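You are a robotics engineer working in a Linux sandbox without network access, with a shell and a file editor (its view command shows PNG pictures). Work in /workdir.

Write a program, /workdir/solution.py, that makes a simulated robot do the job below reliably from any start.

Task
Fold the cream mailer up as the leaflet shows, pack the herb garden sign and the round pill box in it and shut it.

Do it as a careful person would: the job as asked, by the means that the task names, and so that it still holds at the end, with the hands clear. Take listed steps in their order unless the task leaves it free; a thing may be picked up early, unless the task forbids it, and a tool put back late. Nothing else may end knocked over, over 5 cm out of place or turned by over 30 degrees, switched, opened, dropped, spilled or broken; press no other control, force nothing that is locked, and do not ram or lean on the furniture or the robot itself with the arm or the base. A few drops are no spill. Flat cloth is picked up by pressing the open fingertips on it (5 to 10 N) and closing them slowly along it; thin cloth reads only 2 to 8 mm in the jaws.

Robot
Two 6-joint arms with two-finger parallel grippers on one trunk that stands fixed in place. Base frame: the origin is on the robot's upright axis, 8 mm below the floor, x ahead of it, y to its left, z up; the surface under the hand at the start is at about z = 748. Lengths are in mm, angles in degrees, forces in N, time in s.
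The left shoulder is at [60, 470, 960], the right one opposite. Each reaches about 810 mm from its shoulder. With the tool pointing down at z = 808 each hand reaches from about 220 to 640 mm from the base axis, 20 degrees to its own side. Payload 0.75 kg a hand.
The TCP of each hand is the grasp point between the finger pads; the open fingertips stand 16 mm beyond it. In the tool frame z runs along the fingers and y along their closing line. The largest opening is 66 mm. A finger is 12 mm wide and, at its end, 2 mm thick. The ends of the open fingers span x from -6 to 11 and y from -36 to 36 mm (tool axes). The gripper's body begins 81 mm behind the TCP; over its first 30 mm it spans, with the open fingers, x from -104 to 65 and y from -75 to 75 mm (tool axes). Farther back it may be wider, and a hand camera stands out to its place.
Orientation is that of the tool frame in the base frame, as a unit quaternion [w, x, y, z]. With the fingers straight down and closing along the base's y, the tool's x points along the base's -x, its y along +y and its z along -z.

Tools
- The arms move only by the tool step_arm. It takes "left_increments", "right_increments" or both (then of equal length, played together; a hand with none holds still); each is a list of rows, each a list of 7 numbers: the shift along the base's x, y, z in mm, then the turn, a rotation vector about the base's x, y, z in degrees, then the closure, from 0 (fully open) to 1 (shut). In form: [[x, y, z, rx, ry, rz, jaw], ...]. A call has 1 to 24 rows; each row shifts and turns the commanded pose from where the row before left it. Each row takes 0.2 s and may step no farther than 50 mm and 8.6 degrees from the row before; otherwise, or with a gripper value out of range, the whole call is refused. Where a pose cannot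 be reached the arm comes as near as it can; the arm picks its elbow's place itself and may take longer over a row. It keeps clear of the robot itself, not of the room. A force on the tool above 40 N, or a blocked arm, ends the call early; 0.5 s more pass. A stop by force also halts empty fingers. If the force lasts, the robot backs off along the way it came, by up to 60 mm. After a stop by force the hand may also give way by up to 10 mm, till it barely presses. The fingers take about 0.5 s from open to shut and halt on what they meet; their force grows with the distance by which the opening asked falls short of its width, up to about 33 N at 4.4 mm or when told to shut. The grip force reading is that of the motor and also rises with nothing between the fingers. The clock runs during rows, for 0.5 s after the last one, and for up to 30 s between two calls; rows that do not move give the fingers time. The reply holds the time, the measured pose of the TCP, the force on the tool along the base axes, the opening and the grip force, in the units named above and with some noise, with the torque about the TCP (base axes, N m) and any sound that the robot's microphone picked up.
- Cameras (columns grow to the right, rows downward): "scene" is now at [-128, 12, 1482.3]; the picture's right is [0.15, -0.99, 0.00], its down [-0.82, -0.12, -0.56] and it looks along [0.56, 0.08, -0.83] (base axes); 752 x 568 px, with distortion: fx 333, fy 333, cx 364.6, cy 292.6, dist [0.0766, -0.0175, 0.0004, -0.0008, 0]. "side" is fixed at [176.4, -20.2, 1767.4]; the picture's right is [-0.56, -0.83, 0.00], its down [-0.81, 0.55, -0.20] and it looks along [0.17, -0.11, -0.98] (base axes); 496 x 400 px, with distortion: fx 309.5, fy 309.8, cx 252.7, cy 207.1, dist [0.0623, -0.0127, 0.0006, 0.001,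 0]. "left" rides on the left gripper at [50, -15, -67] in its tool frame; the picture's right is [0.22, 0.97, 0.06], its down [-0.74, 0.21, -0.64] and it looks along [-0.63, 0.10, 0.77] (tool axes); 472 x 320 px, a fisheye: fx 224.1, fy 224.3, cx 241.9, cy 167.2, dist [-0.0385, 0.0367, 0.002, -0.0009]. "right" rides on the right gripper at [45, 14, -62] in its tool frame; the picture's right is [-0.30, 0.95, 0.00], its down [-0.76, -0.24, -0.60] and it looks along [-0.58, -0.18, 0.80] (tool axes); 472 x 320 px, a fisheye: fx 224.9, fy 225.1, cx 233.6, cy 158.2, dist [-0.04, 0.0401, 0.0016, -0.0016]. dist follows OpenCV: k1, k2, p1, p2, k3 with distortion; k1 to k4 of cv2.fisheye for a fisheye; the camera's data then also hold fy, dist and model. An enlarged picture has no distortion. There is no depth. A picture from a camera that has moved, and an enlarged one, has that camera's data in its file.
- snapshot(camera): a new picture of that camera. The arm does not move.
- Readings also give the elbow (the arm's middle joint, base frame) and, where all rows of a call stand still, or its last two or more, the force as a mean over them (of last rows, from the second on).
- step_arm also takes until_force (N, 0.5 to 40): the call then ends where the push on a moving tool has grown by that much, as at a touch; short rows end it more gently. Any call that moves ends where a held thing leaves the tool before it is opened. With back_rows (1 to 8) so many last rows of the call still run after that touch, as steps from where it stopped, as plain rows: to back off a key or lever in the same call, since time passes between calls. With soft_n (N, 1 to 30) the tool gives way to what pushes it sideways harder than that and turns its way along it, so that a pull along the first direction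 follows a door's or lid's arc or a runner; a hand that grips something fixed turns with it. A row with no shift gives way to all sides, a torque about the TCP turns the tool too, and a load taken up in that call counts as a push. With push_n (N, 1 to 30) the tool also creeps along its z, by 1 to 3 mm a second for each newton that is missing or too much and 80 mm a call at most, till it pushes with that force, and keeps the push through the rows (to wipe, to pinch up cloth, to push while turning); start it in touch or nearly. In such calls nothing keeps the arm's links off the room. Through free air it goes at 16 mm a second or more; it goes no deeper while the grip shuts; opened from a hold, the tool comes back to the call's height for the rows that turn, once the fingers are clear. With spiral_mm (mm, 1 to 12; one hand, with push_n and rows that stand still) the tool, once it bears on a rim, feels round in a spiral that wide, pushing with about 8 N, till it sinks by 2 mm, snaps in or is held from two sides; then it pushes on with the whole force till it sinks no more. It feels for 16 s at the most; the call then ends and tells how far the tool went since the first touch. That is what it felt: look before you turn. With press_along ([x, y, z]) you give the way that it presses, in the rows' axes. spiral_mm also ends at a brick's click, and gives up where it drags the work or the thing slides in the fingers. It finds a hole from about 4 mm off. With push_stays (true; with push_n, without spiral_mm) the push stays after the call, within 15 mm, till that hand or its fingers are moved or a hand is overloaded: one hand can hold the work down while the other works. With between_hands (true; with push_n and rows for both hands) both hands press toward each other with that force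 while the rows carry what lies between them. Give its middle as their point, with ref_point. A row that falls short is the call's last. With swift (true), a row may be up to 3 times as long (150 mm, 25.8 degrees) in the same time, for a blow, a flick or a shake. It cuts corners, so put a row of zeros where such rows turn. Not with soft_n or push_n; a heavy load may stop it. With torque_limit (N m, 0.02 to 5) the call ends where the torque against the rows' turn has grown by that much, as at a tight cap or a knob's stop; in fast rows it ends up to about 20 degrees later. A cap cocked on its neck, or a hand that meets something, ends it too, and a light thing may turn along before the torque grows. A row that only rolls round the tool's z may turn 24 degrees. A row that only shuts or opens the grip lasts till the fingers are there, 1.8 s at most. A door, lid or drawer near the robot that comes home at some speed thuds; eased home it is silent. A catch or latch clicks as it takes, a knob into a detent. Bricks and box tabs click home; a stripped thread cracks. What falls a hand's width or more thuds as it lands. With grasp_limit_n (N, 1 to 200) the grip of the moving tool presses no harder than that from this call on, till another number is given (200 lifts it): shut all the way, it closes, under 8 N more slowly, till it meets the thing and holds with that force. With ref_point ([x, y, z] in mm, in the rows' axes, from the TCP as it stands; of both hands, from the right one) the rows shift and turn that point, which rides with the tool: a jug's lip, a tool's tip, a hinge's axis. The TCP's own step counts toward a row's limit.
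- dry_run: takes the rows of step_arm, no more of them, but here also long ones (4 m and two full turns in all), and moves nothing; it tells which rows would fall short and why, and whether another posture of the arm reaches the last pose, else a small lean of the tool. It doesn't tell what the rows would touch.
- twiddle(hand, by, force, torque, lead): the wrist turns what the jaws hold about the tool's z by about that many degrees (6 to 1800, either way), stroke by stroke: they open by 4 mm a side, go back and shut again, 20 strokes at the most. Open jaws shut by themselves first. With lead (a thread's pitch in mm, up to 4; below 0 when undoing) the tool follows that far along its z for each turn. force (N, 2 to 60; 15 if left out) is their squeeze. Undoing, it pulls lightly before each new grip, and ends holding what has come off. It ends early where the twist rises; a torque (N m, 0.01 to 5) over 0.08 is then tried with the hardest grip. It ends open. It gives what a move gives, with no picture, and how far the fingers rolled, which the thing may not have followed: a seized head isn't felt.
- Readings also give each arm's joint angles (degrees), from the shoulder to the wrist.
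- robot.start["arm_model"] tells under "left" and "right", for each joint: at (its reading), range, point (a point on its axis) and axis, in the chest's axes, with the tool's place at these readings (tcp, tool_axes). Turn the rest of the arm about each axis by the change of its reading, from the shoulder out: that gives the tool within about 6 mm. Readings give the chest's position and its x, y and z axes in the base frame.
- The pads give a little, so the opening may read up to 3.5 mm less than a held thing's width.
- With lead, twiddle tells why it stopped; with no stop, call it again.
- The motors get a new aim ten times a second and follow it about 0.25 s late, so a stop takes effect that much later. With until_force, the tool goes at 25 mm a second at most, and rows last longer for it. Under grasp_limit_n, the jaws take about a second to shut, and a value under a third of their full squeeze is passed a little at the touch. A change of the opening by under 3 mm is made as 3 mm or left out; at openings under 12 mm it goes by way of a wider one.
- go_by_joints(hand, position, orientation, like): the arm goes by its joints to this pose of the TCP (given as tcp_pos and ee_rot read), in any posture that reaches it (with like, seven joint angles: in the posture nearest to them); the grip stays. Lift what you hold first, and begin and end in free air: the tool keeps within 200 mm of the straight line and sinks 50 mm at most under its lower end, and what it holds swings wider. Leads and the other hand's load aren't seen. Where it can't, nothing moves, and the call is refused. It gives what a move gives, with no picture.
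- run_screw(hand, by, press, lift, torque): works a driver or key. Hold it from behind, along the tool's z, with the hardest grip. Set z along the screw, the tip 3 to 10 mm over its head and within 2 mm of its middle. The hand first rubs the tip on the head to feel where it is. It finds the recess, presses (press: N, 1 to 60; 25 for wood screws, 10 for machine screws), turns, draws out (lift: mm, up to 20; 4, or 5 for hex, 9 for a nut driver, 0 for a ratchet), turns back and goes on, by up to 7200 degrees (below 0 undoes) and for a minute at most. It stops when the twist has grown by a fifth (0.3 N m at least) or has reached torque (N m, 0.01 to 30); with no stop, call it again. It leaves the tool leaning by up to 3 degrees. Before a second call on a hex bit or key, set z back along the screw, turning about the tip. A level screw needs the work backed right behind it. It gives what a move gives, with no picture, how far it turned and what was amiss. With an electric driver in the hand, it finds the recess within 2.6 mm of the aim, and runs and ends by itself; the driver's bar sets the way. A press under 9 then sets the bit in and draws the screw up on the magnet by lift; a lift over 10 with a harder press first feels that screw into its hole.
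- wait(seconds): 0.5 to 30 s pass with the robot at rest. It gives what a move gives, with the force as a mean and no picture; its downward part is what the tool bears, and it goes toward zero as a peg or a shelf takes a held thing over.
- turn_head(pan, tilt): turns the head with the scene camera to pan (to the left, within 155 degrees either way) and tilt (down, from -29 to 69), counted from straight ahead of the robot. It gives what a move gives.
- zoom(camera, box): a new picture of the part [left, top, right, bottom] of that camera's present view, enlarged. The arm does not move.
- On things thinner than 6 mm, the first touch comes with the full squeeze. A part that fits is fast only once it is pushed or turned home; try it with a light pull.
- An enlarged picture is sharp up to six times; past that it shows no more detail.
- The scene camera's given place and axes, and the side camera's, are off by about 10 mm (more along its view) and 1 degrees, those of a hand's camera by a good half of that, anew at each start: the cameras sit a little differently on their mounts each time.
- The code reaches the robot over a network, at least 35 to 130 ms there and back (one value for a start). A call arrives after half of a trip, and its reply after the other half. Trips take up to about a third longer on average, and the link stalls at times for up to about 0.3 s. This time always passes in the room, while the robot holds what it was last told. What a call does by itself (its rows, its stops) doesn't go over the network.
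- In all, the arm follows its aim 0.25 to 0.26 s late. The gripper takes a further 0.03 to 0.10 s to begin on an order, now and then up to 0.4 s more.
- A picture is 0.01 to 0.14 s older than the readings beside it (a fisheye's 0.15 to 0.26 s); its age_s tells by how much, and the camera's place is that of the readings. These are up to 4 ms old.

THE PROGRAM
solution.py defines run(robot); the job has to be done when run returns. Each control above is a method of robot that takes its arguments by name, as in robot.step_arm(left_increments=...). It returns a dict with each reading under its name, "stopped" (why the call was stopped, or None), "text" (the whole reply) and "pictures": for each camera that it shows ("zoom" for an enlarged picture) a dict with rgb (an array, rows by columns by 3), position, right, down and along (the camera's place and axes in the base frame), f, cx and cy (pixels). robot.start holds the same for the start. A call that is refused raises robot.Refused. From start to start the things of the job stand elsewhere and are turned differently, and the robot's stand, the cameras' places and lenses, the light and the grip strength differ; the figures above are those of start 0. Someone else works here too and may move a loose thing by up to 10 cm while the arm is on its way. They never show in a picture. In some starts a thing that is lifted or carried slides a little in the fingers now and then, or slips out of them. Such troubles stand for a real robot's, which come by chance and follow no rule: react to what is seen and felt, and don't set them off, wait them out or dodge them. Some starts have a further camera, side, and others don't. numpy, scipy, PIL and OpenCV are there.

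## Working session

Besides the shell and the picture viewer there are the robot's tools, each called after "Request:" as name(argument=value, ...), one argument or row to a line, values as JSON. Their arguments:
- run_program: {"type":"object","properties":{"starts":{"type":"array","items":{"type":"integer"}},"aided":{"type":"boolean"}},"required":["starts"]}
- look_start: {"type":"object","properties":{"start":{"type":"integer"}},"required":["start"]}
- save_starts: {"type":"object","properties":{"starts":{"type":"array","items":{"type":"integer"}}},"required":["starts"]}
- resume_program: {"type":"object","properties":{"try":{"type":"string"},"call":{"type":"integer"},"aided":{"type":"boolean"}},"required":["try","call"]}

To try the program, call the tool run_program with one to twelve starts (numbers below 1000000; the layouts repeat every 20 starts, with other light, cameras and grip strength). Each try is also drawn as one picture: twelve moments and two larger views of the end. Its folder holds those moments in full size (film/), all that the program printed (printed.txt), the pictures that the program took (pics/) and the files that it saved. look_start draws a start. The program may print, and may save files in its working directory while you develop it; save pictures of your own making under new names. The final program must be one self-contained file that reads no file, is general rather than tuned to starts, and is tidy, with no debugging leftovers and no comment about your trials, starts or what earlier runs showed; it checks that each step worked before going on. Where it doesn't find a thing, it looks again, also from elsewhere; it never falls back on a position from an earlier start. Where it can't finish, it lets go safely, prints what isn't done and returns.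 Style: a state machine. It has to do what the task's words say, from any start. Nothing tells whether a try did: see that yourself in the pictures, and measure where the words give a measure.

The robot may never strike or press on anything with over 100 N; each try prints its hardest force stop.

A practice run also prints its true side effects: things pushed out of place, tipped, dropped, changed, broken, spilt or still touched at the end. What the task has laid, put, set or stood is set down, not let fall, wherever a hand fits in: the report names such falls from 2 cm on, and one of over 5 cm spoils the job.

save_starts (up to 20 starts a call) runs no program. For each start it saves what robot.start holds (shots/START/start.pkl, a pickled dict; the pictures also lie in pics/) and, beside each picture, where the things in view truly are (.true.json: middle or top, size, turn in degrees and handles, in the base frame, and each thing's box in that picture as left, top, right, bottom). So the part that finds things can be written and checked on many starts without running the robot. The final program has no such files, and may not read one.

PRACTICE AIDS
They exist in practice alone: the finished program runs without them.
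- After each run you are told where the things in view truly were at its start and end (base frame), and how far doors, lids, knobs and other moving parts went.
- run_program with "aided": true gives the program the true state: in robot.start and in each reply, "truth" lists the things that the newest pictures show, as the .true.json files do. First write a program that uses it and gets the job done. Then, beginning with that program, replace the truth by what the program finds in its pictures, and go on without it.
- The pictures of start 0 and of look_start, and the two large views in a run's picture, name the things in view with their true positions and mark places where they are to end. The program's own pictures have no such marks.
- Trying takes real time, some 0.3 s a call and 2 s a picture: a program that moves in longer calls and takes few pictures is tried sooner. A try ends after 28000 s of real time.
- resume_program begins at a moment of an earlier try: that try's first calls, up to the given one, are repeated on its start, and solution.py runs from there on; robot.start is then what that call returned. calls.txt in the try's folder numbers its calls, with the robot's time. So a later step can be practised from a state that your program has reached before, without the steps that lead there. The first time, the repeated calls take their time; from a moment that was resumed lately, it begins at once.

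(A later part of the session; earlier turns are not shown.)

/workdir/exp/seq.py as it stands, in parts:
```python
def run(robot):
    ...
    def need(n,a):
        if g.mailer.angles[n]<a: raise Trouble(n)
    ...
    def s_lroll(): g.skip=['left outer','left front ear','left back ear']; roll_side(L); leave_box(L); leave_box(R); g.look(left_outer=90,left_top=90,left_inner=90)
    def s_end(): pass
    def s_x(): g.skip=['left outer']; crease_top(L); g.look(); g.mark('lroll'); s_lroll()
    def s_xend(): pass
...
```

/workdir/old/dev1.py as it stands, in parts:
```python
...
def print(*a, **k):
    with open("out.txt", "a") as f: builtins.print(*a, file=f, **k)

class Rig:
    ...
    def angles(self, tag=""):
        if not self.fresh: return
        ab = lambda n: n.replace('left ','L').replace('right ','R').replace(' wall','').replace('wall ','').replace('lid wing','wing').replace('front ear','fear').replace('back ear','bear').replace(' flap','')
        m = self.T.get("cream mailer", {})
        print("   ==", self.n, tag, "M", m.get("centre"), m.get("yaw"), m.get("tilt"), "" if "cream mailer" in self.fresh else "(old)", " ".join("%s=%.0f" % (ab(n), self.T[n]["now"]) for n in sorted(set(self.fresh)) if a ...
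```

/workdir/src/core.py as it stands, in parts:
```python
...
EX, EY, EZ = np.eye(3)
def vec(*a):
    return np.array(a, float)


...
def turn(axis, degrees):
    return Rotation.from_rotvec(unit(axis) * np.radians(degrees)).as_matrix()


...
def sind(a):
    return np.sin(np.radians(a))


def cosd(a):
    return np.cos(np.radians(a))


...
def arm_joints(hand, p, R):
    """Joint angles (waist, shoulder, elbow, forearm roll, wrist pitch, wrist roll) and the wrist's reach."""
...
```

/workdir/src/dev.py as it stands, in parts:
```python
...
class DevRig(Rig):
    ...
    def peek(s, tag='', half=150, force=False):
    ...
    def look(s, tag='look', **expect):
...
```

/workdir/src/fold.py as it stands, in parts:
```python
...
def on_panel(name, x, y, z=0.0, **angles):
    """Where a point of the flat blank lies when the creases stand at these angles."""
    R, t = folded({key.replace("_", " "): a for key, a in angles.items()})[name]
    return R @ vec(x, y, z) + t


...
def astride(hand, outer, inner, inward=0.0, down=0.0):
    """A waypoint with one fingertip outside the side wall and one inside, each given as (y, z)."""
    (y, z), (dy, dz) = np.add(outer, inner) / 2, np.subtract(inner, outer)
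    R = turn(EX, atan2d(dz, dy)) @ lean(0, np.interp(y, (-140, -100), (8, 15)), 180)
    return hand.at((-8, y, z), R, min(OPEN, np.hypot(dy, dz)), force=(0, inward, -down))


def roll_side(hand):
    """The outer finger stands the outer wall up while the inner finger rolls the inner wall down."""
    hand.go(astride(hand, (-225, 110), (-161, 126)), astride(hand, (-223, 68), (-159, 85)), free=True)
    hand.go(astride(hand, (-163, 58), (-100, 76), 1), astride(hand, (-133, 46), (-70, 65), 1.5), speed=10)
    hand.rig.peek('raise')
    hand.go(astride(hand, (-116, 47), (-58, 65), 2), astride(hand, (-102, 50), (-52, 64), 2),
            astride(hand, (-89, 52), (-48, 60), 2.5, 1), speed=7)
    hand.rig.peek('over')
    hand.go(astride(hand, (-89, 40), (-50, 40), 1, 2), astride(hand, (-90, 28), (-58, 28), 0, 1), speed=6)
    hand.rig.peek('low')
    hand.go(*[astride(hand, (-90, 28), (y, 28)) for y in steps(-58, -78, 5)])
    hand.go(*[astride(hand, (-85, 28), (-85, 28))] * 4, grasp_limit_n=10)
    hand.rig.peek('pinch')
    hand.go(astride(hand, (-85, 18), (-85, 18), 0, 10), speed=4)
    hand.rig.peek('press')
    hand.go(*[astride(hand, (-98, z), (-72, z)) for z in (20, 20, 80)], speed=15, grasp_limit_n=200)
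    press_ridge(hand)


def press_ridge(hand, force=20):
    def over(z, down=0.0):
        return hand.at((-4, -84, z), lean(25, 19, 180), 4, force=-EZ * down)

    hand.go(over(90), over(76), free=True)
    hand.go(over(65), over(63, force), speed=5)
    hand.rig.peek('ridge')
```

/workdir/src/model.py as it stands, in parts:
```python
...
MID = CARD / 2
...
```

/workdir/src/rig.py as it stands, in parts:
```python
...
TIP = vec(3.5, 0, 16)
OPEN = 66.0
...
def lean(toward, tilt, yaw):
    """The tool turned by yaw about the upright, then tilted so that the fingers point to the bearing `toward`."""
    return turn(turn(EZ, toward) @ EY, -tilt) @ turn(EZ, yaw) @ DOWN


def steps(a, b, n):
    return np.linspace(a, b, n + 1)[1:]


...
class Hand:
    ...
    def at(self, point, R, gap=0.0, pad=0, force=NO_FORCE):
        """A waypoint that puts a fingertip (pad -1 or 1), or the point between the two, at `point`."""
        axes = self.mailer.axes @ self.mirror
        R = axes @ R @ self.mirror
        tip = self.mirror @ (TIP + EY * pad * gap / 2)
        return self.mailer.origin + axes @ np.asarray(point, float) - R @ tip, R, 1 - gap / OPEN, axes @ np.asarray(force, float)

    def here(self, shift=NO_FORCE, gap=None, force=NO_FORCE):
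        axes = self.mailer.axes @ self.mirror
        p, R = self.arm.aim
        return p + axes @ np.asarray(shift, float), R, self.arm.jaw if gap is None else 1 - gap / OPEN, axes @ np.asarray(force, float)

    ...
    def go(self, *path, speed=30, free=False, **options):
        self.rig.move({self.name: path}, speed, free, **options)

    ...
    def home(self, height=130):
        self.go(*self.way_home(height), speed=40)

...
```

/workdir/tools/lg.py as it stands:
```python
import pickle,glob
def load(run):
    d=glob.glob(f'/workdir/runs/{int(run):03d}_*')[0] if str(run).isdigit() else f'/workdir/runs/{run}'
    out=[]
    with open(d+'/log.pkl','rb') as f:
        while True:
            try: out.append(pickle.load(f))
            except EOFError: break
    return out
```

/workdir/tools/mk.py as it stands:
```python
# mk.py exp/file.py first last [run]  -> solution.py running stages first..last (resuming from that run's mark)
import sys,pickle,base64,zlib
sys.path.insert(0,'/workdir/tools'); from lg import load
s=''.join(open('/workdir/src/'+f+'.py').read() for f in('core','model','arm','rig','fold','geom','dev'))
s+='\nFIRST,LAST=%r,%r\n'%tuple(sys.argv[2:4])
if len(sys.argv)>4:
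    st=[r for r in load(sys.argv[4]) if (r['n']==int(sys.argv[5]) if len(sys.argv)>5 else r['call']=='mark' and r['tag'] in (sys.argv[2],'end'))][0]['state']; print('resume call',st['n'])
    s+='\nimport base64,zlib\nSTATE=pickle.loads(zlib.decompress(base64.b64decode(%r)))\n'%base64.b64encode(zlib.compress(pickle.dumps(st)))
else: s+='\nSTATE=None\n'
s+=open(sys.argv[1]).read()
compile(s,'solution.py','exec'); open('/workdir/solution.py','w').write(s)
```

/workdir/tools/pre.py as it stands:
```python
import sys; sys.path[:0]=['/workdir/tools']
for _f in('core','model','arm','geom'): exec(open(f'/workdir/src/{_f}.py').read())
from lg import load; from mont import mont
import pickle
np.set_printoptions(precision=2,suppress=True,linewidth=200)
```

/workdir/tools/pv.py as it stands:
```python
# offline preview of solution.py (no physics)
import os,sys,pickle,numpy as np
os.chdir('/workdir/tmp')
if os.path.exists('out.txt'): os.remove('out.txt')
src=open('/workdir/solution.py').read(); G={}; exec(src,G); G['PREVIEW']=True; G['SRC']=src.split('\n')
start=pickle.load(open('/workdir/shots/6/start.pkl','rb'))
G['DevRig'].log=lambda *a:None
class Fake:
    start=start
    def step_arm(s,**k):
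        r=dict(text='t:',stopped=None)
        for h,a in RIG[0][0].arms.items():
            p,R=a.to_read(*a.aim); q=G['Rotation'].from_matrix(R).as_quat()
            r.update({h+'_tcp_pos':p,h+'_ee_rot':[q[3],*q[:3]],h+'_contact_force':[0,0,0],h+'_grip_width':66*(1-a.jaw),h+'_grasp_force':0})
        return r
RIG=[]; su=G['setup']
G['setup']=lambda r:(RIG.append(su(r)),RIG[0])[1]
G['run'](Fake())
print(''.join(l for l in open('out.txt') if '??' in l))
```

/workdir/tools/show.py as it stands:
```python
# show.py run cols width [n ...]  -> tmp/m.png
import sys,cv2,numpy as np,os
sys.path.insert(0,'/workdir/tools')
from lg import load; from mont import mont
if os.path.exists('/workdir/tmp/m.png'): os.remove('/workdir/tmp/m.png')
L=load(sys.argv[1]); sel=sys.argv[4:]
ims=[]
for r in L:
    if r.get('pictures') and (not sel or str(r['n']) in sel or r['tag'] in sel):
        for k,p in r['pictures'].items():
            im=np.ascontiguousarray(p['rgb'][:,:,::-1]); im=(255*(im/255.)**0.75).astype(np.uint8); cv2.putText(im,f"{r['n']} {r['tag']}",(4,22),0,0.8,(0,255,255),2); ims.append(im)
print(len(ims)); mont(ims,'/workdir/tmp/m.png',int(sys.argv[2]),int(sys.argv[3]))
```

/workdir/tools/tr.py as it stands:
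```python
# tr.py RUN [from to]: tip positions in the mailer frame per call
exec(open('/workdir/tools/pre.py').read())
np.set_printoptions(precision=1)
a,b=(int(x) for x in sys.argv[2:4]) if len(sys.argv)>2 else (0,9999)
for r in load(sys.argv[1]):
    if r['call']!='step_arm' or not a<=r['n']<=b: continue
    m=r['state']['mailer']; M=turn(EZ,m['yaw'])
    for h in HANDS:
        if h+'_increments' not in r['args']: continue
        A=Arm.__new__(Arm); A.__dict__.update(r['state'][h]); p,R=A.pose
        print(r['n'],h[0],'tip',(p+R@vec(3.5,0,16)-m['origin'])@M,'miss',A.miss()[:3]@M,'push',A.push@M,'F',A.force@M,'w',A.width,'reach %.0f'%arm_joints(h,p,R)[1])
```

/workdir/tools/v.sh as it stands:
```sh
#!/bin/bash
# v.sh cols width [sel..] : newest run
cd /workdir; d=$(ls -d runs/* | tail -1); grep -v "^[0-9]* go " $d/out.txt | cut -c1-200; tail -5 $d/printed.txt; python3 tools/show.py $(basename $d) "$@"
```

```bash
cd /workdir && tools/v.sh 4 480
```

```text
# 185 t=302 lroll
   == 188 raise M [391.0, -26.0, 747.0] 1.0   Ltop=78 Louter=75 Linner=26 Lbear=89 Lfear=88 back=91 front=88 lid=2 Rfear=90 Router=90 Rtop=87 Rinner=94 Rbear=90 w 65.8 4.0
   == 190 over M [391.0, -26.0, 747.0] 1.0   Ltop=76 Louter=90 Lfear=90 w 42.8 4.0
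   == 192 low M [391.0, -26.0, 747.0] 1.0   Ltop=99 Linner=50 w 31.3 4.0
    193 l miss [ 0.2 -6.1  0.8] F [ 3.2 -5.7 -2.2] w 19.3
    194 l miss [ 0.2 -6.3  1.3] F [ 3.  -5.5 -2.4] w 18.8
   == 195 pinch M [391.0, -25.0, 747.0] 1.0 1  Ltop=86 Linner=79 w 18.8 4.0
    196 l miss [ 0.4 -6.3  8.1] F [-2.7  1.4 19.7] w 19.1
   == 197 press M [391.0, -25.0, 747.0] 1.0    w 19.1 3.9
   == 201 ridge M [391.0, -25.0, 747.0] 1.0   Ltop=66 Louter=47 Linner=54 w 4.2 3.9
   == 206 look M [390.0, -26.0, 747.0] 1.0   Ltop=54 Linner=43 Lbear=87 Lfear=86 w 4.0 4.5
# 206 t=334 end
7
```

```bash
cd /workdir && python3 - <<'E'
s=open('src/fold.py').read()
a=s.index("    hand.go(astride(hand, (-89, 40), (-50, 40), 1, 2)"); b=s.index("def press_ridge")
s=s[:a]+'''    hand.go(astride(hand, (-89, 40), (-50, 40), 1, 2), astride(hand, (-90, 17), (-56, 17)), speed=7)
    hand.rig.peek('low')
    hand.go(*[astride(hand, (-90, z), (y, z)) for y, z in steps(vec(-56, 17), vec(-82, 23), 7)],
            astride(hand, (-86, 23), (-86, 23)), grasp_limit_n=24)
    hand.rig.peek('pinch')
    hand.go(astride(hand, (-86, 23), (-86, 23)), astride(hand, (-86, 16), (-86, 16), 0, 10), speed=4, grasp_limit_n=10)
    hand.rig.peek('press')
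    hand.go(*[astride(hand, (-99, z), (-73, z)) for z in (20, 20, 80)], speed=15, grasp_limit_n=200)
    press_ridge(hand)


'''+s[b:]
s=s.replace("return hand.at((-8, y, z), R, min(OPEN","return hand.at((np.interp(z, (20, 50), (-3, -8)), y, z), R, min(OPEN")
open('src/fold.py','w').write(s)
E
python3 tools/mk.py exp/seq.py lroll lroll 044_start6 185; python3 tools/pv.py
```

```text
resume call 185
   ?? leave_box hand.go(hand.here(), hand.here(EZ * 20), hand.at(( | 12 r:right outer(0,tip+,3) r:right top(0,tip+,3) r:right inner(0,tip-,3)
```

Request:
resume_program(
  try="runs/044_start6",
  call=185,
  aided=true,
)

```text
start 6: the program ran to its end; ended at 335 s after 20 calls; force stops 0; side effects: none; picture: runs/046_start6/film.png
truly, at the start (base frame, mm): cream mailer middle [364.0, 24.0, 747.0], turned -91.0 degrees; herb garden sign middle [541.0, -395.0, 753.0], turned -17.0 degrees; cream mailer inside top [368.0, 24.0, 748.0], turned -91.0 degrees; round pill box middle [308.0, 338.0, 753.0], turned 50.0 degrees; cream mailer left wall top middle [366.0, 177.0, 747.0], turned to 0.0 degrees (shut 90.0, open 0.0); cream mailer left outer wall middle [366.0, 143.0, 747.0], turned to -0.0 degrees (shut 90.0, open 0.0); cream mailer left inner wall middle [367.0, 210.0, 747.0], turned to 0.0 degrees (shut 90.0, open 0.0); cream mailer left back ear middle [449.0, 131.0, 747.0], turned to 0.0 degrees (shut 90.0, open 0.0); cream mailer left front ear middle [283.0, 134.0, 747.0], turned to -0.0 degrees (shut 90.0, open 0.0); cream mailer left lid wing middle [533.0, 121.0, 747.0], turned to 0.0 degrees (shut 90.0, open 0.0); cream mailer back wall middle [449.0, 23.0, 747.0], turned to -0.0 degrees (shut 90.0, open 0.0); cream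 mailer front wall middle [280.0, 25.0, 747.0], turned to 0.0 degrees (shut 90.0, open 0.0); cream mailer lid middle [532.0, 21.0, 747.0], turned to -0.0 degrees (shut 90.0, open 0.0); cream mailer right front ear middle [279.0, -84.0, 747.0], turned to -0.0 degrees (shut 90.0, open 0.0); cream mailer right outer wall middle [362.0, -95.0, 747.0], turned to -0.0 degrees (shut 90.0, open 0.0); cream mailer right wall top middle [362.0, -129.0, 747.0], turned to 0.0 degrees (shut 90.0, open 0.0)
truly, at the end (base frame, mm): cream mailer middle [389.0, -27.0, 747.0], turned -89.0 degrees; herb garden sign middle [541.0, -395.0, 753.0], turned -17.0 degrees; cream mailer inside top [393.0, -26.0, 748.0], turned -89.0 degrees; round pill box middle [308.0, 338.0, 753.0], turned 50.0 degrees; cream mailer left lid wing middle [438.0, 74.0, 860.0], turned to -0.1 degrees (shut 90.0, open 0.0); cream mailer right lid wing middle [443.0, -125.0, 860.0], turned to -0.6 degrees (shut 90.0, open 0.0); cream mailer left wall top middle [387.0, 59.0, 808.0], turned to 81.5 degrees (shut 90.0, open 0.0); cream mailer right wall top middle [391.0, -112.0, 808.0], turned to 86.8 degrees (shut 90.0, open 0.0); cream mailer left outer wall middle [387.0, 62.0, 777.0], turned to 89.6 degrees (shut 90.0, open 0.0); cream mailer right outer wall middle [392.0, -115.0, 777.0], turned to 89.5 degrees (shut 90.0, open 0.0); cream mailer left inner wall middle [388.0, 55.0, 779.0], turned to 97.7 degrees (shut 90.0, open 0.0); cream mailer left front ear middle [357.0, 58.0, 776.0], turned to 89.5 degrees (shut 90.0, open 0.0); cream mailer left back ear middle [417.0, 59.0, 775.0], turned to 89.5 degrees (shut 90.0, open 0.0); cream mailer right front ear middle [361.0, -112.0, 776.0], turned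 to 89.5 degrees (shut 90.0, open 0.0); cream mailer right inner wall middle [391.0, -108.0, 778.0], turned to 92.5 degrees (shut 90.0, open 0.0); cream mailer right back ear middle [421.0, -111.0, 775.0], turned to 89.5 degrees (shut 90.0, open 0.0)
truly, parts that move: cream mailer left wall top turns from 90 (shut) to 0 (open) degrees: 0 at the start, 0 to 99 on the way, 81.5 at the end; cream mailer left outer wall turns from 90 (shut) to 0 (open) degrees: -0 at the start, -0 to 90.4 on the way, 89.6 at the end; cream mailer left inner wall turns from 90 (shut) to 0 (open) degrees: 0 at the start, 0 to 108.2 on the way, 97.7 at the end; cream mailer left back ear turns from 90 (shut) to 0 (open) degrees: 0 at the start, 0 to 90 on the way, 89.5 at the end; cream mailer left front ear turns from 90 (shut) to 0 (open) degrees: -0 at the start, -0 to 90 on the way, 89.5 at the end; cream mailer left lid wing turns from 90 (shut) to 0 (open) degrees: 0 at the start, -0.1 to 0 on the way, -0.1 at the end; cream mailer back wall turns from 90 (shut) to 0 (open) degrees: -0 at the start, -0 to 90.7 on the way, 90.6 at the end; cream mailer front wall turns from 90 (shut) to 0 (open) degrees: 0 at the start, 0 to 89.4 on the way, 89.4 at the end
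```

```bash
cd /workdir && tools/v.sh 3 640 low pinch look
```

```text
# 185 t=302 lroll
   == 188 raise M [391.0, -26.0, 747.0] 1.0   Ltop=78 Louter=75 Linner=26 Lbear=89 Lfear=88 back=91 front=88 lid=2 Rfear=90 Router=90 Rtop=87 Rinner=94 Rbear=90 w 66.0 4.0
   == 190 over M [391.0, -26.0, 747.0] 1.0   Ltop=76 Louter=90 Lfear=90 w 42.6 4.0
   == 192 low M [391.0, -26.0, 747.0] 1.0   Ltop=99 Linner=56 w 32.4 3.9
   == 194 pinch M [391.0, -26.0, 748.0] 1.0 1  Ltop=72 Linner=108 w 8.4 4.0
   !! 195 ['heard: click, click']
   == 196 press M [391.0, -25.0, 747.0] 1.0   Ltop=80 Linner=100 w 8.8 3.8
   == 200 ridge M [390.0, -24.0, 747.0] 1.0   Linner=98 w 3.1 3.6
   == 205 look M [389.0, -27.0, 747.0] 1.0   front=89 w 3.8 4.5
# 205 t=334 end
3
```

View /workdir/tmp/m.png

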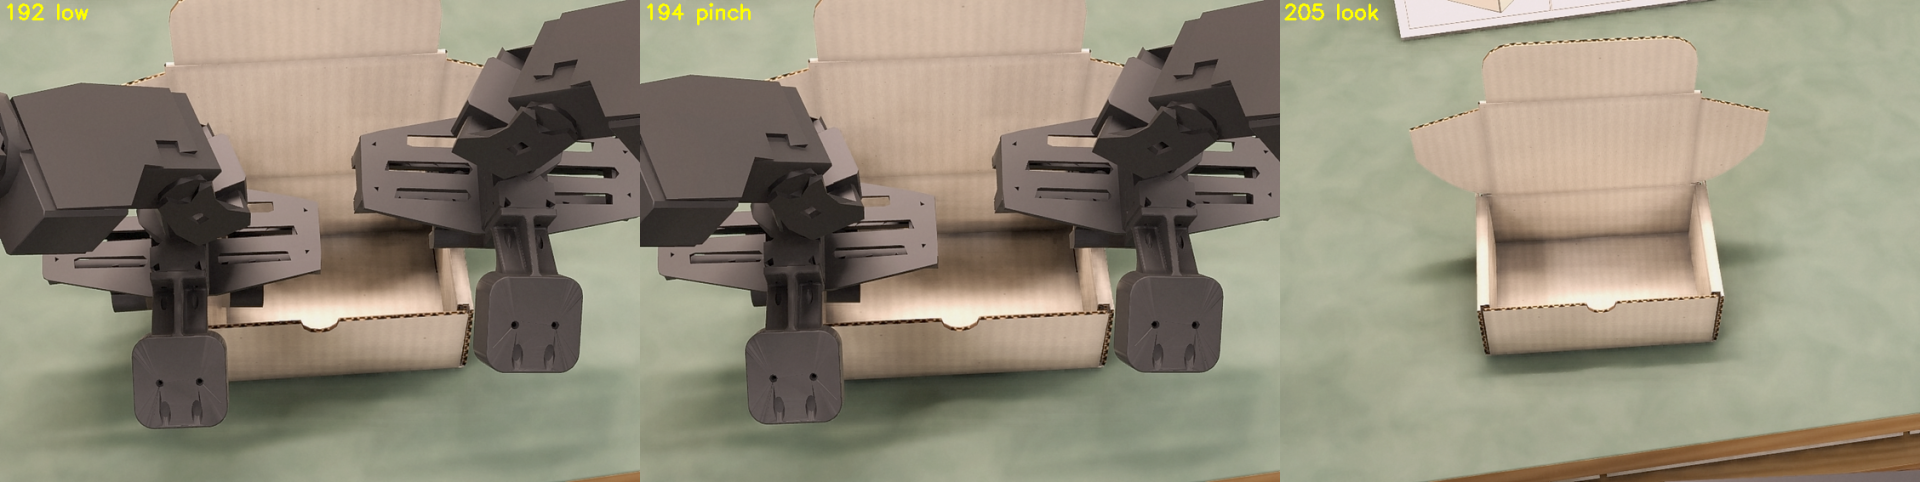

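```bash
cd /workdir && cat >> src/fold.py <<'E'


def hold_front(hand, y, tilt):
    """Clamp the front wall and bear down on it."""
    R = lean(90, tilt, 90)
    hand.go(hand.at((-60, -150, 130), R, 40), hand.at((-54, y - 10, 110), R, 40), hand.at((-54, y, 75), R, 40), free=True)
    hand.go(hand.at((-54, y, 44), R, 40), hand.at((-54, y, 44), R, 15), *[hand.at((-54, y, 44), R)] * 2,
            hand.at((-54, y, 44), R, force=-EZ * 18), speed=12)


def leave_front(hand):
    hand.go(hand.here(), *[hand.here(gap=40)] * 2, hand.here(EZ * 60, 40), hand.here((-15, -60, 80), 40),
            hand.at((-50, -250, 150), lean(90, 20, 90), 40))


def fold_tuck(hand, top=122):
    """Clamp the tuck flap's end and twist it about its crease."""
    lid = hand.mailer.angles["lid"]

    def grip(a, gap=0.0, out=0.0):
        point = on_panel("tuck", 252, -46 - out, MID, back=90, lid=lid, tuck=a)
        return hand.at(point, turn(-EY, lid + a) @ lean(90, 72, 90), gap)

    hand.go(grip(0, 50, 130), grip(0, 50, 40), free=True)
    hand.go(grip(0, 50), grip(0, 15), grip(0), grip(0), speed=15)
    hand.rig.peek('clamp')
    hand.go(*[grip(a) for a in steps(0, top, 18)])
    hand.rig.peek('tuck')
    hand.go(*[grip(a) for a in steps(top, 68, 8)], grip(68, 25), grip(68, 25), grip(68, 25, 110))
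    hand.home()


def fold_wing(hand):
    """Sweep a wing round with the near finger, then squeeze it flat against the lid, the far finger behind the lid."""
    R, lid = lean(90, 62, 90), hand.mailer.angles["lid"]

    def behind(a, push=0.0):
        point = on_panel("right wing", 170, -117, -3, back=90, lid=lid, right_wing=a)
        return hand.at(point, R, OPEN, 1, push * vec(-cosd(a), sind(a), 0))

    def squeeze(gap):
        return hand.at(on_panel("lid", 170, -50, 4, back=90, lid=lid), R, gap)

    hand.go(hand.at((75, -200, 135), R, OPEN, 1), hand.at((75, -140, 118), R, OPEN, 1), free=True)
    hand.go(behind(-25), *[behind(a, 1.5) for a in steps(-10, 50, 5)], speed=10)
    hand.rig.peek('wing')
    hand.go(*[behind(a, 1.5) for a in steps(50, 130, 7)], speed=10)
    hand.rig.peek('wing')
    hand.go(*[squeeze(gap) for gap in steps(OPEN, 7, 6)], squeeze(7))
    hand.rig.peek('squeeze')
    hand.go(squeeze(35), squeeze(OPEN), *[behind(a) for a in steps(135, 75, 4)], hand.at((15, -190, 130), R, OPEN, 1), speed=18)
    hand.home()


def shut_lid(hand):
    """The near finger keeps the tuck flap bent while the far finger brings the lid down."""
    def roof(lid, tuck, force=0.0, off=0.0):
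        swing = turn(EY, 60 - max(lid, 20))
        point = on_panel("tuck", 252, -10, -1 - off, back=90, lid=lid, tuck=tuck) + swing @ EZ * 3
        return hand.at(point, swing @ lean(90, 42, 90), 62, 1, force * swing @ vec(0.5, 0, -0.85))

    def on_lid(lid, s, force):
        point = on_panel("lid", 115 + s, -10, -3, back=90, lid=lid)
        return hand.at(point, lean(90, 42, 90), OPEN, -1, -EZ * force)

    lid, tuck = hand.mailer.angles["lid"], hand.mailer.angles["tuck"]
    hand.go(hand.at((10, -170, 250), lean(90, 42, 90), 62), roof(lid, tuck, off=65), roof(lid, tuck, off=12), free=True)
    hand.go(*[roof(*state) for state in steps(vec(lid, tuck, 0), vec(20, 112, 5), 6)], speed=8)
    hand.rig.peek('roof')
    hand.go(*[roof(a, 114, 5) for a in steps(20, 54, 8)], speed=10)
    hand.rig.peek('entry')
    hand.go(*[roof(*state, 5) for state in steps(vec(54, 114), vec(67, 108), 5)], speed=10)
    hand.rig.peek('in')
    hand.go(on_lid(70, 56, 6), *[on_lid(a, 58, 8) for a in steps(70, 90, 6)], speed=6)
    hand.rig.peek('down')
    hand.go(hand.here(), hand.here(EZ * 40))
    hand.home()
E
python3 - <<'E'
s=open('exp/seq.py').read()
s=s.replace("    def s_end(): pass\n","""    def s_tuck(): g.skip=['front','tuck']; hold_front(L,-22,45); g.look(); fold_tuck(R); leave_front(L); g.look(tuck=62)
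    def wing(H,O): g.skip=['front',H.name+' wing']; hold_front(O,40,35); g.look(); fold_wing(H); leave_front(O); g.look(**{H.name+'_wing':88}); need(H.name+' wing',80)
    def s_rwing(): wing(R,L)
    def s_lwing(): wing(L,R)
    def s_shut(): g.skip=['lid']; shut_lid(R); g.look()
    def s_end(): pass
""")
open('exp/seq.py','w').write(s)
E
python3 tools/mk.py exp/seq.py tuck shut 046_start6 205; python3 tools/pv.py
```

```text
resume call 205
   ?? fold_tuck hand.go(*[grip(a) for a in steps(0, top, 18)]) | 18 r:right wing(0,cube,17) r:roll(roll 172,5)
   ?? fold_tuck hand.go(*[grip(a) for a in steps(top, 68, 8)], gri | 14 r:right wing(0,cube,0)
   ?? fold_tuck hand.home() | 15 r:roll(roll -170,7)
   ?? hold_front hand.go(hand.at((-60, -150, 130), R, 40), hand.at( | 13 l:tuck(0,rail,12)
   ?? hold_front hand.go(hand.at((-54, y, 44), R, 40), hand.at((-54 | 10 l:tuck(0,rail,0)
   ?? fold_wing hand.go(*[squeeze(gap) for gap in steps(OPEN, 7, 6 | 7 r:lid(1,fing+,6)
   ?? leave_front hand.go(hand.here(), *[hand.here(gap=40)] * 2, han | 19 l:tuck(0,rail,9)
   ?? hold_front hand.go(hand.at((-60, -150, 130), R, 40), hand.at( | 13 r:tuck(0,rail,12)
   ?? hold_front hand.go(hand.at((-54, y, 44), R, 40), hand.at((-54 | 10 r:tuck(0,rail,0)
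   ?? fold_wing hand.go(*[squeeze(gap) for gap in steps(OPEN, 7, 6 | 7 l:lid(1,fing-,6)
   ?? leave_front hand.go(hand.here(), *[hand.here(gap=40)] * 2, han | 19 r:tuck(0,rail,9)
   ?? shut_lid hand.go(hand.at((10, -170, 250), lean(90, 42, 90), | 13 r:reach(reach 591,11)
```

```bash
cd /workdir && cat > tmp/q.py <<'E'
exec(open('/workdir/tools/pre.py').read())
exec(open('/workdir/src/rig.py').read()); exec(open('/workdir/src/fold.py').read())
np.set_printoptions(precision=0)
for cx,cy,yaw in((390,-26,0),(340,0,0),(340,40,-20),(340,40,20)):
  M=turn(EZ,yaw)
  for tilt in (60,75,90):
    print(cx,cy,yaw,tilt,end=': ')
    for a in (0,40,80,120):
        R=M@turn(-EY,a)@lean(90,tilt,90); p=vec(cx,cy,745)+M@on_panel('tuck',252,-50,MID,back=90,tuck=a)-R@TIP
        q,r=arm_joints('right',p,R); print(q[3:],int(r),end=' ')
    print()
E
python3 tmp/q.py
```

```text
390 -26 0 60: [  74.   52. -107.] 447 [ 116.   35. -180.] 364 [157.  60. 109.] 321 [156.  90.  70.] 354 
390 -26 0 75: [  95.   61. -127.] 429 [114.  56. 177.] 375 [132.  67. 121.] 349 [134.  82.  77.] 369 
390 -26 0 90: [ 109.   74. -141.] 423 [111.  74. 175.] 403 [113.  75. 131.] 394 [113.  76.  89.] 401 
340 0 0 60: [  79.   46. -109.] 419 [130.  31. 171.] 342 [169.  60. 103.] 304 [165.  93.  67.] 336 
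340 0 0 75: [ 102.   56. -132.] 398 [124.  53. 170.] 348 [142.  66. 115.] 325 [143.  83.  72.] 344 
340 0 0 90: [ 116.   71. -146.] 391 [119.  72. 170.] 372 [121.  74. 125.] 364 [121.  75.  83.] 371 
340 40 -20 60: [ 104.   20. -117.] 380 [-153.   25.  116.] 349 [-146.   60.   82.] 340 [-157.   89.   57.] 360 
340 40 -20 75: [ 141.   39. -154.] 350 [173.  43. 143.] 329 [-174.   62.   97.] 323 [-178.   81.   60.] 336 
340 40 -20 90: [ 152.   62. -166.] 340 [156.  63. 151.] 332 [159.  67. 109.] 330 [159.  70.  68.] 335 
340 40 20 60: [  65.   66. -100.] 522 [  95.   45. -165.] 430 [135.  58. 123.] 381 [140.  85.  80.] 414 
340 40 20 75: [  83.   71. -115.] 509 [  98.   63. -170.] 451 [114.  68. 135.] 422 [119.  80.  90.] 441 
340 40 20 90: [  98.   79. -126.] 505 [  99.   79. -171.] 483 [100.  80. 145.] 473 [100.  80. 103.] 480 
```

```bash
cd /workdir && python3 - <<'E'
s=open('src/fold.py').read()
a=s.index("def hold_front"); b=s.index("def fold_wing")
s=s[:a]+'''def hold_front(hand, y, tilt):
    """Clamp the front wall and bear down on it."""
    def finger(x, z, gap, aside=0.0, force=0.0):
        return hand.at((x, y - aside, z), lean(90, tilt, 90), gap, -1, -EZ * force)

    hand.go(finger(-80, 120, 44, y + 200), finger(-70, 95, 44, 20), finger(-42, 78, 44), free=True)
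    hand.go(finger(-42, 44, 44), finger(-47, 44, 15), finger(-54, 44, 0), finger(-54, 44, 0), finger(-54, 44, 0, force=18), speed=12)


def leave_front(hand):
    hand.go(hand.here(), *[hand.here(-EX * 8, 40)] * 2, hand.here((-10, 0, 38), 40), hand.here((-45, -30, 55), 40),
            hand.at((-80, -250, 150), lean(90, 20, 90), 40))


def fold_tuck(hand, top=122):
    """Clamp the tuck flap's end and twist it about its crease."""
    lid = hand.mailer.angles["lid"]

    def grip(a, gap=0.0, out=0.0):
        point = on_panel("tuck", 256, -50 - out, MID, back=90, lid=lid, tuck=a)
        return hand.at(point, turn(-EY, lid + a) @ lean(90, 82, -90), gap)

    turning = [hand.at((10, -260, 200), lean(90, tilt, yaw), 50) for tilt, yaw in ((40, 45), (60, -20))]
    hand.go(*turning, grip(0, 50, 130), grip(0, 50, 40), free=True)
    hand.go(grip(0, 50), grip(0, 15), grip(0), grip(0), speed=15)
    hand.rig.peek('clamp')
    hand.go(*[grip(a) for a in steps(0, top, 18)])
    hand.rig.peek('tuck')
    hand.go(*[grip(a) for a in steps(top, 68, 8)], grip(68, 25), grip(68, 25), grip(68, 25, 110), turning[0])
    hand.home()


'''+s[b:]
open('src/fold.py','w').write(s)
E
python3 tools/mk.py exp/seq.py tuck shut 046_start6 205; python3 tools/pv.py
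```

```text
resume call 205
   ?? fold_tuck hand.go(*[grip(a) for a in steps(0, top, 18)]) | 18 r:right wing(0,root-,17)
   ?? fold_tuck hand.go(*[grip(a) for a in steps(top, 68, 8)], gri | 26 r:right wing(0,root-,0)
   ?? hold_front hand.go(finger(-80, 120, 44, y + 200), finger(-70, | 13 l:tuck(0,rail,12)
   ?? hold_front hand.go(finger(-42, 44, 44), finger(-47, 44, 15),  | 10 l:tuck(0,rail,0)
   ?? fold_wing hand.go(*[squeeze(gap) for gap in steps(OPEN, 7, 6 | 7 r:lid(1,fing+,6)
   ?? leave_front hand.go(hand.here(), *[hand.here(-EX * 8, 40)] * 2 | 19 l:tuck(0,rail,7)
   ?? hold_front hand.go(finger(-80, 120, 44, y + 200), finger(-70, | 14 r:tuck(0,rail,13)
   ?? hold_front hand.go(finger(-42, 44, 44), finger(-47, 44, 15),  | 10 r:tuck(0,rail,0)
   ?? fold_wing hand.go(*[squeeze(gap) for gap in steps(OPEN, 7, 6 | 7 l:lid(1,fing-,6)
   ?? leave_front hand.go(hand.here(), *[hand.here(-EX * 8, 40)] * 2 | 19 r:tuck(0,rail,7)
   ?? shut_lid hand.go(hand.at((10, -170, 250), lean(90, 42, 90), | 14 r:reach(reach 591,12)
```

```bash
cd /workdir && python3 - <<'E'
s=open('src/fold.py').read()
s=s.replace("""finger(-80, 120, 44, y + 200), finger(-70, 95, 44, 20), finger(-42, 78, 44), free=True)
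    hand.go(finger(-42, 44, 44), finger(-47, 44, 15), finger(-54, 44, 0), finger(-54, 44, 0), finger(-54, 44, 0, force=18), speed=12)""","""finger(-60, 120, OPEN, y + 200), finger(-65, 90, OPEN, 20), finger(-44, 75, OPEN), free=True)
    hand.go(finger(-44, 47, OPEN), *[finger(x, 47, gap) for x, gap in steps(vec(-44, OPEN), vec(-54, 0), 6)], finger(-54, 47, 0),
            finger(-54, 47, 0, force=18), speed=12)""")
s=s.replace("""hand.go(hand.here(), *[hand.here(-EX * 8, 40)] * 2, hand.here((-10, 0, 38), 40), hand.here((-45, -30, 55), 40),
            hand.at((-80, -250, 150), lean(90, 20, 90), 40))""","""hand.go(hand.here(), hand.here(gap=30), hand.here(-EX * 8, 50), hand.here(-EX * 22, OPEN), hand.here((-22, 0, 30), OPEN),
            hand.here((-50, -30, 45), OPEN), hand.at((-80, -250, 150), lean(90, 20, 90), OPEN))""")
open('src/fold.py','w').write(s)
E
sed -i 's/hold_front(O,40,35)/hold_front(O,40,32)/' exp/seq.py
python3 tools/mk.py exp/seq.py tuck lwing 046_start6 205; python3 tools/pv.py
```

```text
resume call 205
   ?? fold_tuck hand.go(*[grip(a) for a in steps(0, top, 18)]) | 18 r:right wing(0,root-,17)
   ?? fold_tuck hand.go(*[grip(a) for a in steps(top, 68, 8)], gri | 26 r:right wing(0,root-,0)
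   ?? hold_front hand.go(finger(-60, 120, OPEN, y + 200), finger(-6 | 12 l:tuck(0,rail,11)
   ?? hold_front hand.go(finger(-44, 47, OPEN), *[finger(x, 47, gap | 14 l:tuck(4,rail,0)
   ?? fold_wing hand.go(*[squeeze(gap) for gap in steps(OPEN, 7, 6 | 7 r:lid(1,fing+,6)
   ?? leave_front hand.go(hand.here(), hand.here(gap=30), hand.here( | 19 l:tuck(0,rail,7)
   ?? hold_front hand.go(finger(-60, 120, OPEN, y + 200), finger(-6 | 14 r:tuck(0,rail,13)
   ?? hold_front hand.go(finger(-44, 47, OPEN), *[finger(x, 47, gap | 14 r:tuck(4,rail,0)
   ?? fold_wing hand.go(*[squeeze(gap) for gap in steps(OPEN, 7, 6 | 7 l:lid(1,fing-,6)
   ?? leave_front hand.go(hand.here(), hand.here(gap=30), hand.here( | 19 r:tuck(0,rail,7)
```

Request:
resume_program(
  try="runs/046_start6",
  call=205,
  aided=true,
)

```text
start 6: the program ran to its end; ended at 425 s after 42 calls; force stops 0; side effects: none; picture: runs/047_start6/film.png
truly, at the start (base frame, mm): cream mailer middle [364.0, 24.0, 747.0], turned -91.0 degrees; herb garden sign middle [541.0, -395.0, 753.0], turned -17.0 degrees; cream mailer inside top [368.0, 24.0, 748.0], turned -91.0 degrees; round pill box middle [308.0, 338.0, 753.0], turned 50.0 degrees; cream mailer left wall top middle [366.0, 177.0, 747.0], turned to 0.0 degrees (shut 90.0, open 0.0); cream mailer left outer wall middle [366.0, 143.0, 747.0], turned to -0.0 degrees (shut 90.0, open 0.0); cream mailer left inner wall middle [367.0, 210.0, 747.0], turned to 0.0 degrees (shut 90.0, open 0.0); cream mailer left back ear middle [449.0, 131.0, 747.0], turned to 0.0 degrees (shut 90.0, open 0.0); cream mailer left front ear middle [283.0, 134.0, 747.0], turned to -0.0 degrees (shut 90.0, open 0.0); cream mailer left lid wing middle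 [533.0, 121.0, 747.0], turned to 0.0 degrees (shut 90.0, open 0.0); cream mailer back wall middle [449.0, 23.0, 747.0], turned to -0.0 degrees (shut 90.0, open 0.0); cream mailer front wall middle [280.0, 25.0, 747.0], turned to 0.0 degrees (shut 90.0, open 0.0); cream mailer lid middle [532.0, 21.0, 747.0], turned to -0.0 degrees (shut 90.0, open 0.0); cream mailer right front ear middle [279.0, -84.0, 747.0], turned to -0.0 degrees (shut 90.0, open 0.0); cream mailer right outer wall middle [362.0, -95.0, 747.0], turned to -0.0 degrees (shut 90.0, open 0.0); cream mailer right wall top middle [362.0, -129.0, 747.0], turned to 0.0 degrees (shut 90.0, open 0.0)
truly, at the end (base frame, mm): cream mailer middle [393.0, -27.0, 747.0], turned -88.0 degrees; herb garden sign middle [541.0, -395.0, 753.0], turned -17.0 degrees; cream mailer inside top [397.0, -27.0, 748.0], turned -88.0 degrees; round pill box middle [308.0, 338.0, 753.0], turned 50.0 degrees; cream mailer left lid wing middle [421.0, 51.0, 860.0], turned to 89.4 degrees (shut 90.0, open 0.0); cream mailer left wall top middle [390.0, 58.0, 808.0], turned to 81.5 degrees (shut 90.0, open 0.0); cream mailer left outer wall middle [390.0, 61.0, 777.0], turned to 89.6 degrees (shut 90.0, open 0.0); cream mailer right lid wing middle [426.0, -102.0, 860.0], turned to 92.1 degrees (shut 90.0, open 0.0); cream mailer right wall top middle [396.0, -112.0, 808.0], turned to 86.8 degrees (shut 90.0, open 0.0); cream mailer left front ear middle [360.0, 57.0, 775.0], turned to 89.5 degrees (shut 90.0, open 0.0); cream mailer left inner wall middle [390.0, 54.0, 779.0], turned to 97.7 degrees (shut 90.0, open 0.0); cream mailer left back ear middle [421.0, 59.0, 776.0], turned to 89.5 degrees (shut 90.0, open 0.0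); cream mailer right front ear middle [366.0, -113.0, 775.0], turned to 89.5 degrees (shut 90.0, open 0.0); cream mailer right outer wall middle [396.0, -116.0, 777.0], turned to 89.5 degrees (shut 90.0, open 0.0); cream mailer right inner wall middle [396.0, -108.0, 778.0], turned to 92.6 degrees (shut 90.0, open 0.0); cream mailer right back ear middle [427.0, -111.0, 776.0], turned to 89.5 degrees (shut 90.0, open 0.0)
truly, parts that move: cream mailer left wall top turns from 90 (shut) to 0 (open) degrees: 0 at the start, 0 to 99 on the way, 81.5 at the end; cream mailer left outer wall turns from 90 (shut) to 0 (open) degrees: -0 at the start, -0 to 90.4 on the way, 89.6 at the end; cream mailer left inner wall turns from 90 (shut) to 0 (open) degrees: 0 at the start, 0 to 108.2 on the way, 97.7 at the end; cream mailer left back ear turns from 90 (shut) to 0 (open) degrees: 0 at the start, 0 to 90 on the way, 89.5 at the end; cream mailer left front ear turns from 90 (shut) to 0 (open) degrees: -0 at the start, -0 to 90 on the way, 89.5 at the end; cream mailer left lid wing turns from 90 (shut) to 0 (open) degrees: 0 at the start, -0.1 to 170.9 on the way, 89.4 at the end; cream mailer back wall turns from 90 (shut) to 0 (open) degrees: -0 at the start, -0 to 91.1 on the way, 89.4 at the end; cream mailer front wall turns from 90 (shut) to 0 (open) degrees: 0 at the start, 0 to 91 on the way, 90.7 at the end
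```

```bash
cd /workdir && tools/v.sh 4 480
```

```text
# 205 t=334 tuck
   == 208 look M [392.0, -28.0, 747.0] 0.0   Ltop=82 Louter=90 Linner=98 Lbear=90 Lfear=90 back=90 front=90 lid=2 Rfear=90 Router=90 Rtop=87 Rinner=92 Rbear=90 w 2.5 4.5
   == 212 clamp M [392.0, -28.0, 747.0] 0.0    w 2.5 1.9
   == 214 tuck M [392.0, -28.0, 747.0] 1.0   lid=5 tuck=119 w 2.5 1.9
   == 219 look M [394.0, -28.0, 747.0] 1.0   lid=3 w 65.5 49.9
# 219 t=370 rwing
   == 222 look M [392.0, -28.0, 747.0] 0.0   tuck=61 w 2.5 49.9
    224 r miss [ 4.5 -4.4 -1.7] F [ 5.2 -1.3 -2.1] w 65.7
   == 225 wing M [392.0, -28.0, 747.0] 0.0 1  lid=7 Rwing=32 w 2.5 65.7
   == 227 wing M [392.0, -28.0, 747.0] 0.0   Rwing=124 w 2.5 66.0
   == 229 squeeze M [392.0, -28.0, 747.0] 0.0   Rwing=172 w 2.5 6.0
   == 233 look M [393.0, -28.0, 747.0] 1.0   Rwing=92 w 65.5 65.8
# 233 t=398 lwing
   == 236 look M [393.0, -27.0, 747.0] 2.0    w 65.5 2.5
    238 l miss [ 4.5  6.2 -3.8] F [ 4.7  1.  -1.8] w 65.2
   == 239 wing M [393.0, -27.0, 747.0] 2.0 1  Lwing=29 lid=8 w 65.2 2.5
   == 241 wing M [393.0, -27.0, 747.0] 2.0   Lwing=124 w 65.7 2.5
   == 243 squeeze M [393.0, -27.0, 747.0] 2.0   Lwing=171 lid=3 w 7.5 2.5
   == 247 look M [393.0, -27.0, 747.0] 2.0   Lwing=89 w 65.5 65.5
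# 247 t=425 shut
14
```

```bash
cd /workdir; python3 tools/mk.py exp/seq.py shut shut 047_start6 247; python3 tools/pv.py
```

```text
resume call 247
   ?? shut_lid hand.go(hand.at((10, -170, 250), lean(90, 42, 90), | 15 r:reach(reach 600,13) r:shoulder(shoulder 66,12)
```

Request:
resume_program(
  try="runs/047_start6",
  call=247,
  aided=true,
)

```text
start 6: the program ran to its end; ended at 428 s after 2 calls; force stops 0; side effects: none; picture: runs/048_start6/film.png
truly, at the start (base frame, mm): cream mailer middle [364.0, 24.0, 747.0], turned -91.0 degrees; herb garden sign middle [541.0, -395.0, 753.0], turned -17.0 degrees; cream mailer inside top [368.0, 24.0, 748.0], turned -91.0 degrees; round pill box middle [308.0, 338.0, 753.0], turned 50.0 degrees; cream mailer left wall top middle [366.0, 177.0, 747.0], turned to 0.0 degrees (shut 90.0, open 0.0); cream mailer left outer wall middle [366.0, 143.0, 747.0], turned to -0.0 degrees (shut 90.0, open 0.0); cream mailer left inner wall middle [367.0, 210.0, 747.0], turned to 0.0 degrees (shut 90.0, open 0.0); cream mailer left back ear middle [449.0, 131.0, 747.0], turned to 0.0 degrees (shut 90.0, open 0.0); cream mailer left front ear middle [283.0, 134.0, 747.0], turned to -0.0 degrees (shut 90.0, open 0.0); cream mailer left lid wing middle [533.0, 121.0, 747.0], turned to 0.0 degrees (shut 90.0, open 0.0); cream mailer back wall middle [449.0, 23.0, 747.0], turned to -0.0 degrees (shut 90.0, open 0.0); cream mailer front wall middle [280.0, 25.0, 747.0], turned to 0.0 degrees (shut 90.0, open 0.0); cream mailer lid middle [532.0, 21.0, 747.0], turned to -0.0 degrees (shut 90.0, open 0.0); cream mailer right front ear middle [279.0, -84.0, 747.0], turned to -0.0 degrees (shut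 90.0, open 0.0); cream mailer right outer wall middle [362.0, -95.0, 747.0], turned to -0.0 degrees (shut 90.0, open 0.0); cream mailer right wall top middle [362.0, -129.0, 747.0], turned to 0.0 degrees (shut 90.0, open 0.0)
truly, at the end (base frame, mm): cream mailer middle [393.0, -27.0, 747.0], turned -88.0 degrees; herb garden sign middle [541.0, -395.0, 753.0], turned -17.0 degrees; cream mailer inside top [397.0, -27.0, 748.0], turned -88.0 degrees; round pill box middle [308.0, 338.0, 753.0], turned 50.0 degrees; cream mailer tuck flap middle [420.0, -26.0, 925.0], turned to 60.1 degrees (shut 90.0, open 0.0); cream mailer lid middle [446.0, -25.0, 860.0], turned to 2.5 degrees (shut 90.0, open 0.0); cream mailer right lid wing middle [426.0, -102.0, 860.0], turned to 92.1 degrees (shut 90.0, open 0.0); cream mailer left lid wing middle [421.0, 51.0, 860.0], turned to 89.4 degrees (shut 90.0, open 0.0); cream mailer left wall top middle [390.0, 58.0, 808.0], turned to 81.5 degrees (shut 90.0, open 0.0); cream mailer right wall top middle [396.0, -112.0, 808.0], turned to 86.8 degrees (shut 90.0, open 0.0); cream mailer left outer wall middle [390.0, 61.0, 777.0], turned to 89.6 degrees (shut 90.0, open 0.0); cream mailer back wall middle [448.0, -25.0, 777.0], turned to 89.4 degrees (shut 90.0, open 0.0); cream mailer left inner wall middle [390.0, 54.0, 779.0], turned to 97.7 degrees (shut 90.0, open 0.0); cream mailer right back ear middle [427.0, -111.0, 776.0], turned to 89.5 degrees (shut 90.0, open 0.0); cream mailer right inner wall middle [396.0, -108.0, 778.0], turned to 92.6 degrees (shut 90.0, open 0.0); cream mailer right outer wall middle [396.0, -116.0, 777.0], turned to 89.5 degrees (shut 90.0, open 0.0)
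truly, parts that move: cream mailer left wall top turns from 90 (shut) to 0 (open) degrees: 0 at the start, 0 to 81.5 on the way, 81.5 at the end; cream mailer left outer wall turns from 90 (shut) to 0 (open) degrees: -0 at the start, -0 to 89.6 on the way, 89.6 at the end; cream mailer left inner wall turns from 90 (shut) to 0 (open) degrees: 0 at the start, 0 to 97.7 on the way, 97.7 at the end; cream mailer left back ear turns from 90 (shut) to 0 (open) degrees: 0 at the start, 0 to 0 on the way, 0 at the end; cream mailer left front ear turns from 90 (shut) to 0 (open) degrees: -0 at the start, -0 to -0 on the way, -0 at the end; cream mailer left lid wing turns from 90 (shut) to 0 (open) degrees: 0 at the start, -0.1 to 170.9 on the way, 89.4 at the end; cream mailer back wall turns from 90 (shut) to 0 (open) degrees: -0 at the start, -0 to 91.1 on the way, 89.4 at the end; cream mailer front wall turns from 90 (shut) to 0 (open) degrees: 0 at the start, 0 to 91 on the way, 90.7 at the end
```

```bash
cd /workdir && tools/v.sh 3 560; python3 tools/tr.py 048_start6
```

```text
# 247 t=425 shut
   !! 248 ['right hand out of reach, approached as far as the arm can: row 13 (row 13: the arm is stretched; short by 9.0 mm and 2.0 degrees)']
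TROUBLE out of reach
   == 249 trouble M [393.0, -27.0, 747.0] 2.0   Ltop=82 Louter=90 Linner=98 Lbear=90 Lfear=90 Lwing=89 back=89 front=91 lid=2 Rfear=90 Router=90 Rtop=87 Rinner=93 Rbear=90 Rwing=92 tuck=60 w 65.5 62.5
1
248 r tip [ 75.8 -18.1 221.6] miss [21.5 -8.1 44.7] push [0. 0. 0.] F [-3.4 -1.9  0.6] w 62.5 reach 606
```

View /workdir/tmp/m.png

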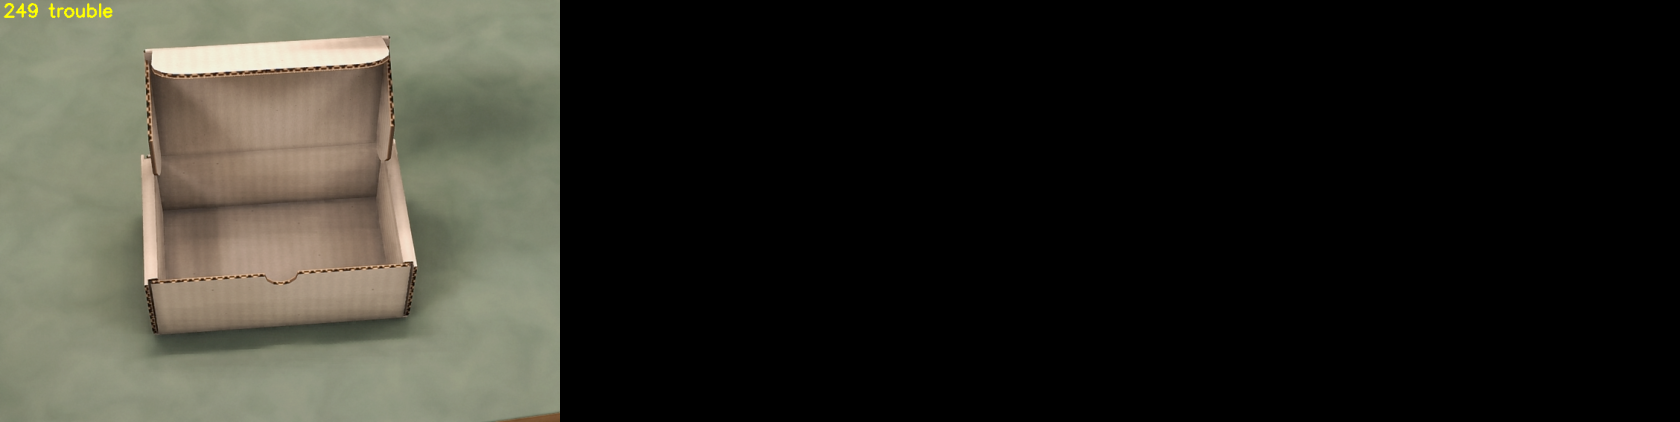

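```bash
cd /workdir && python3 - <<'E'
s=open('src/fold.py').read()
a=s.index("def shut_lid")
t=s[a:]
t=t.replace("force=0.0, off=0.0):","force=0.0, off=0.0, y=-12):").replace('"tuck", 252, -10,','"tuck", 252, y,').replace("lean(90, 42, 90)","lean(90, 48, 90)")
t=t.replace("hand.go(hand.at((10, -170, 250), lean(90, 48, 90), 62), roof(lid, tuck, off=65), roof(lid, tuck, off=12), free=True)",
"hand.go(roof(lid, tuck, 0, 25, -170), roof(lid, tuck, 0, 25), roof(lid, tuck, 0, 12), free=True)")
open('src/fold.py','w').write(s[:a]+t)
E
python3 tools/mk.py exp/seq.py shut shut 047_start6 247; python3 tools/pv.py
```

```text
resume call 247
```

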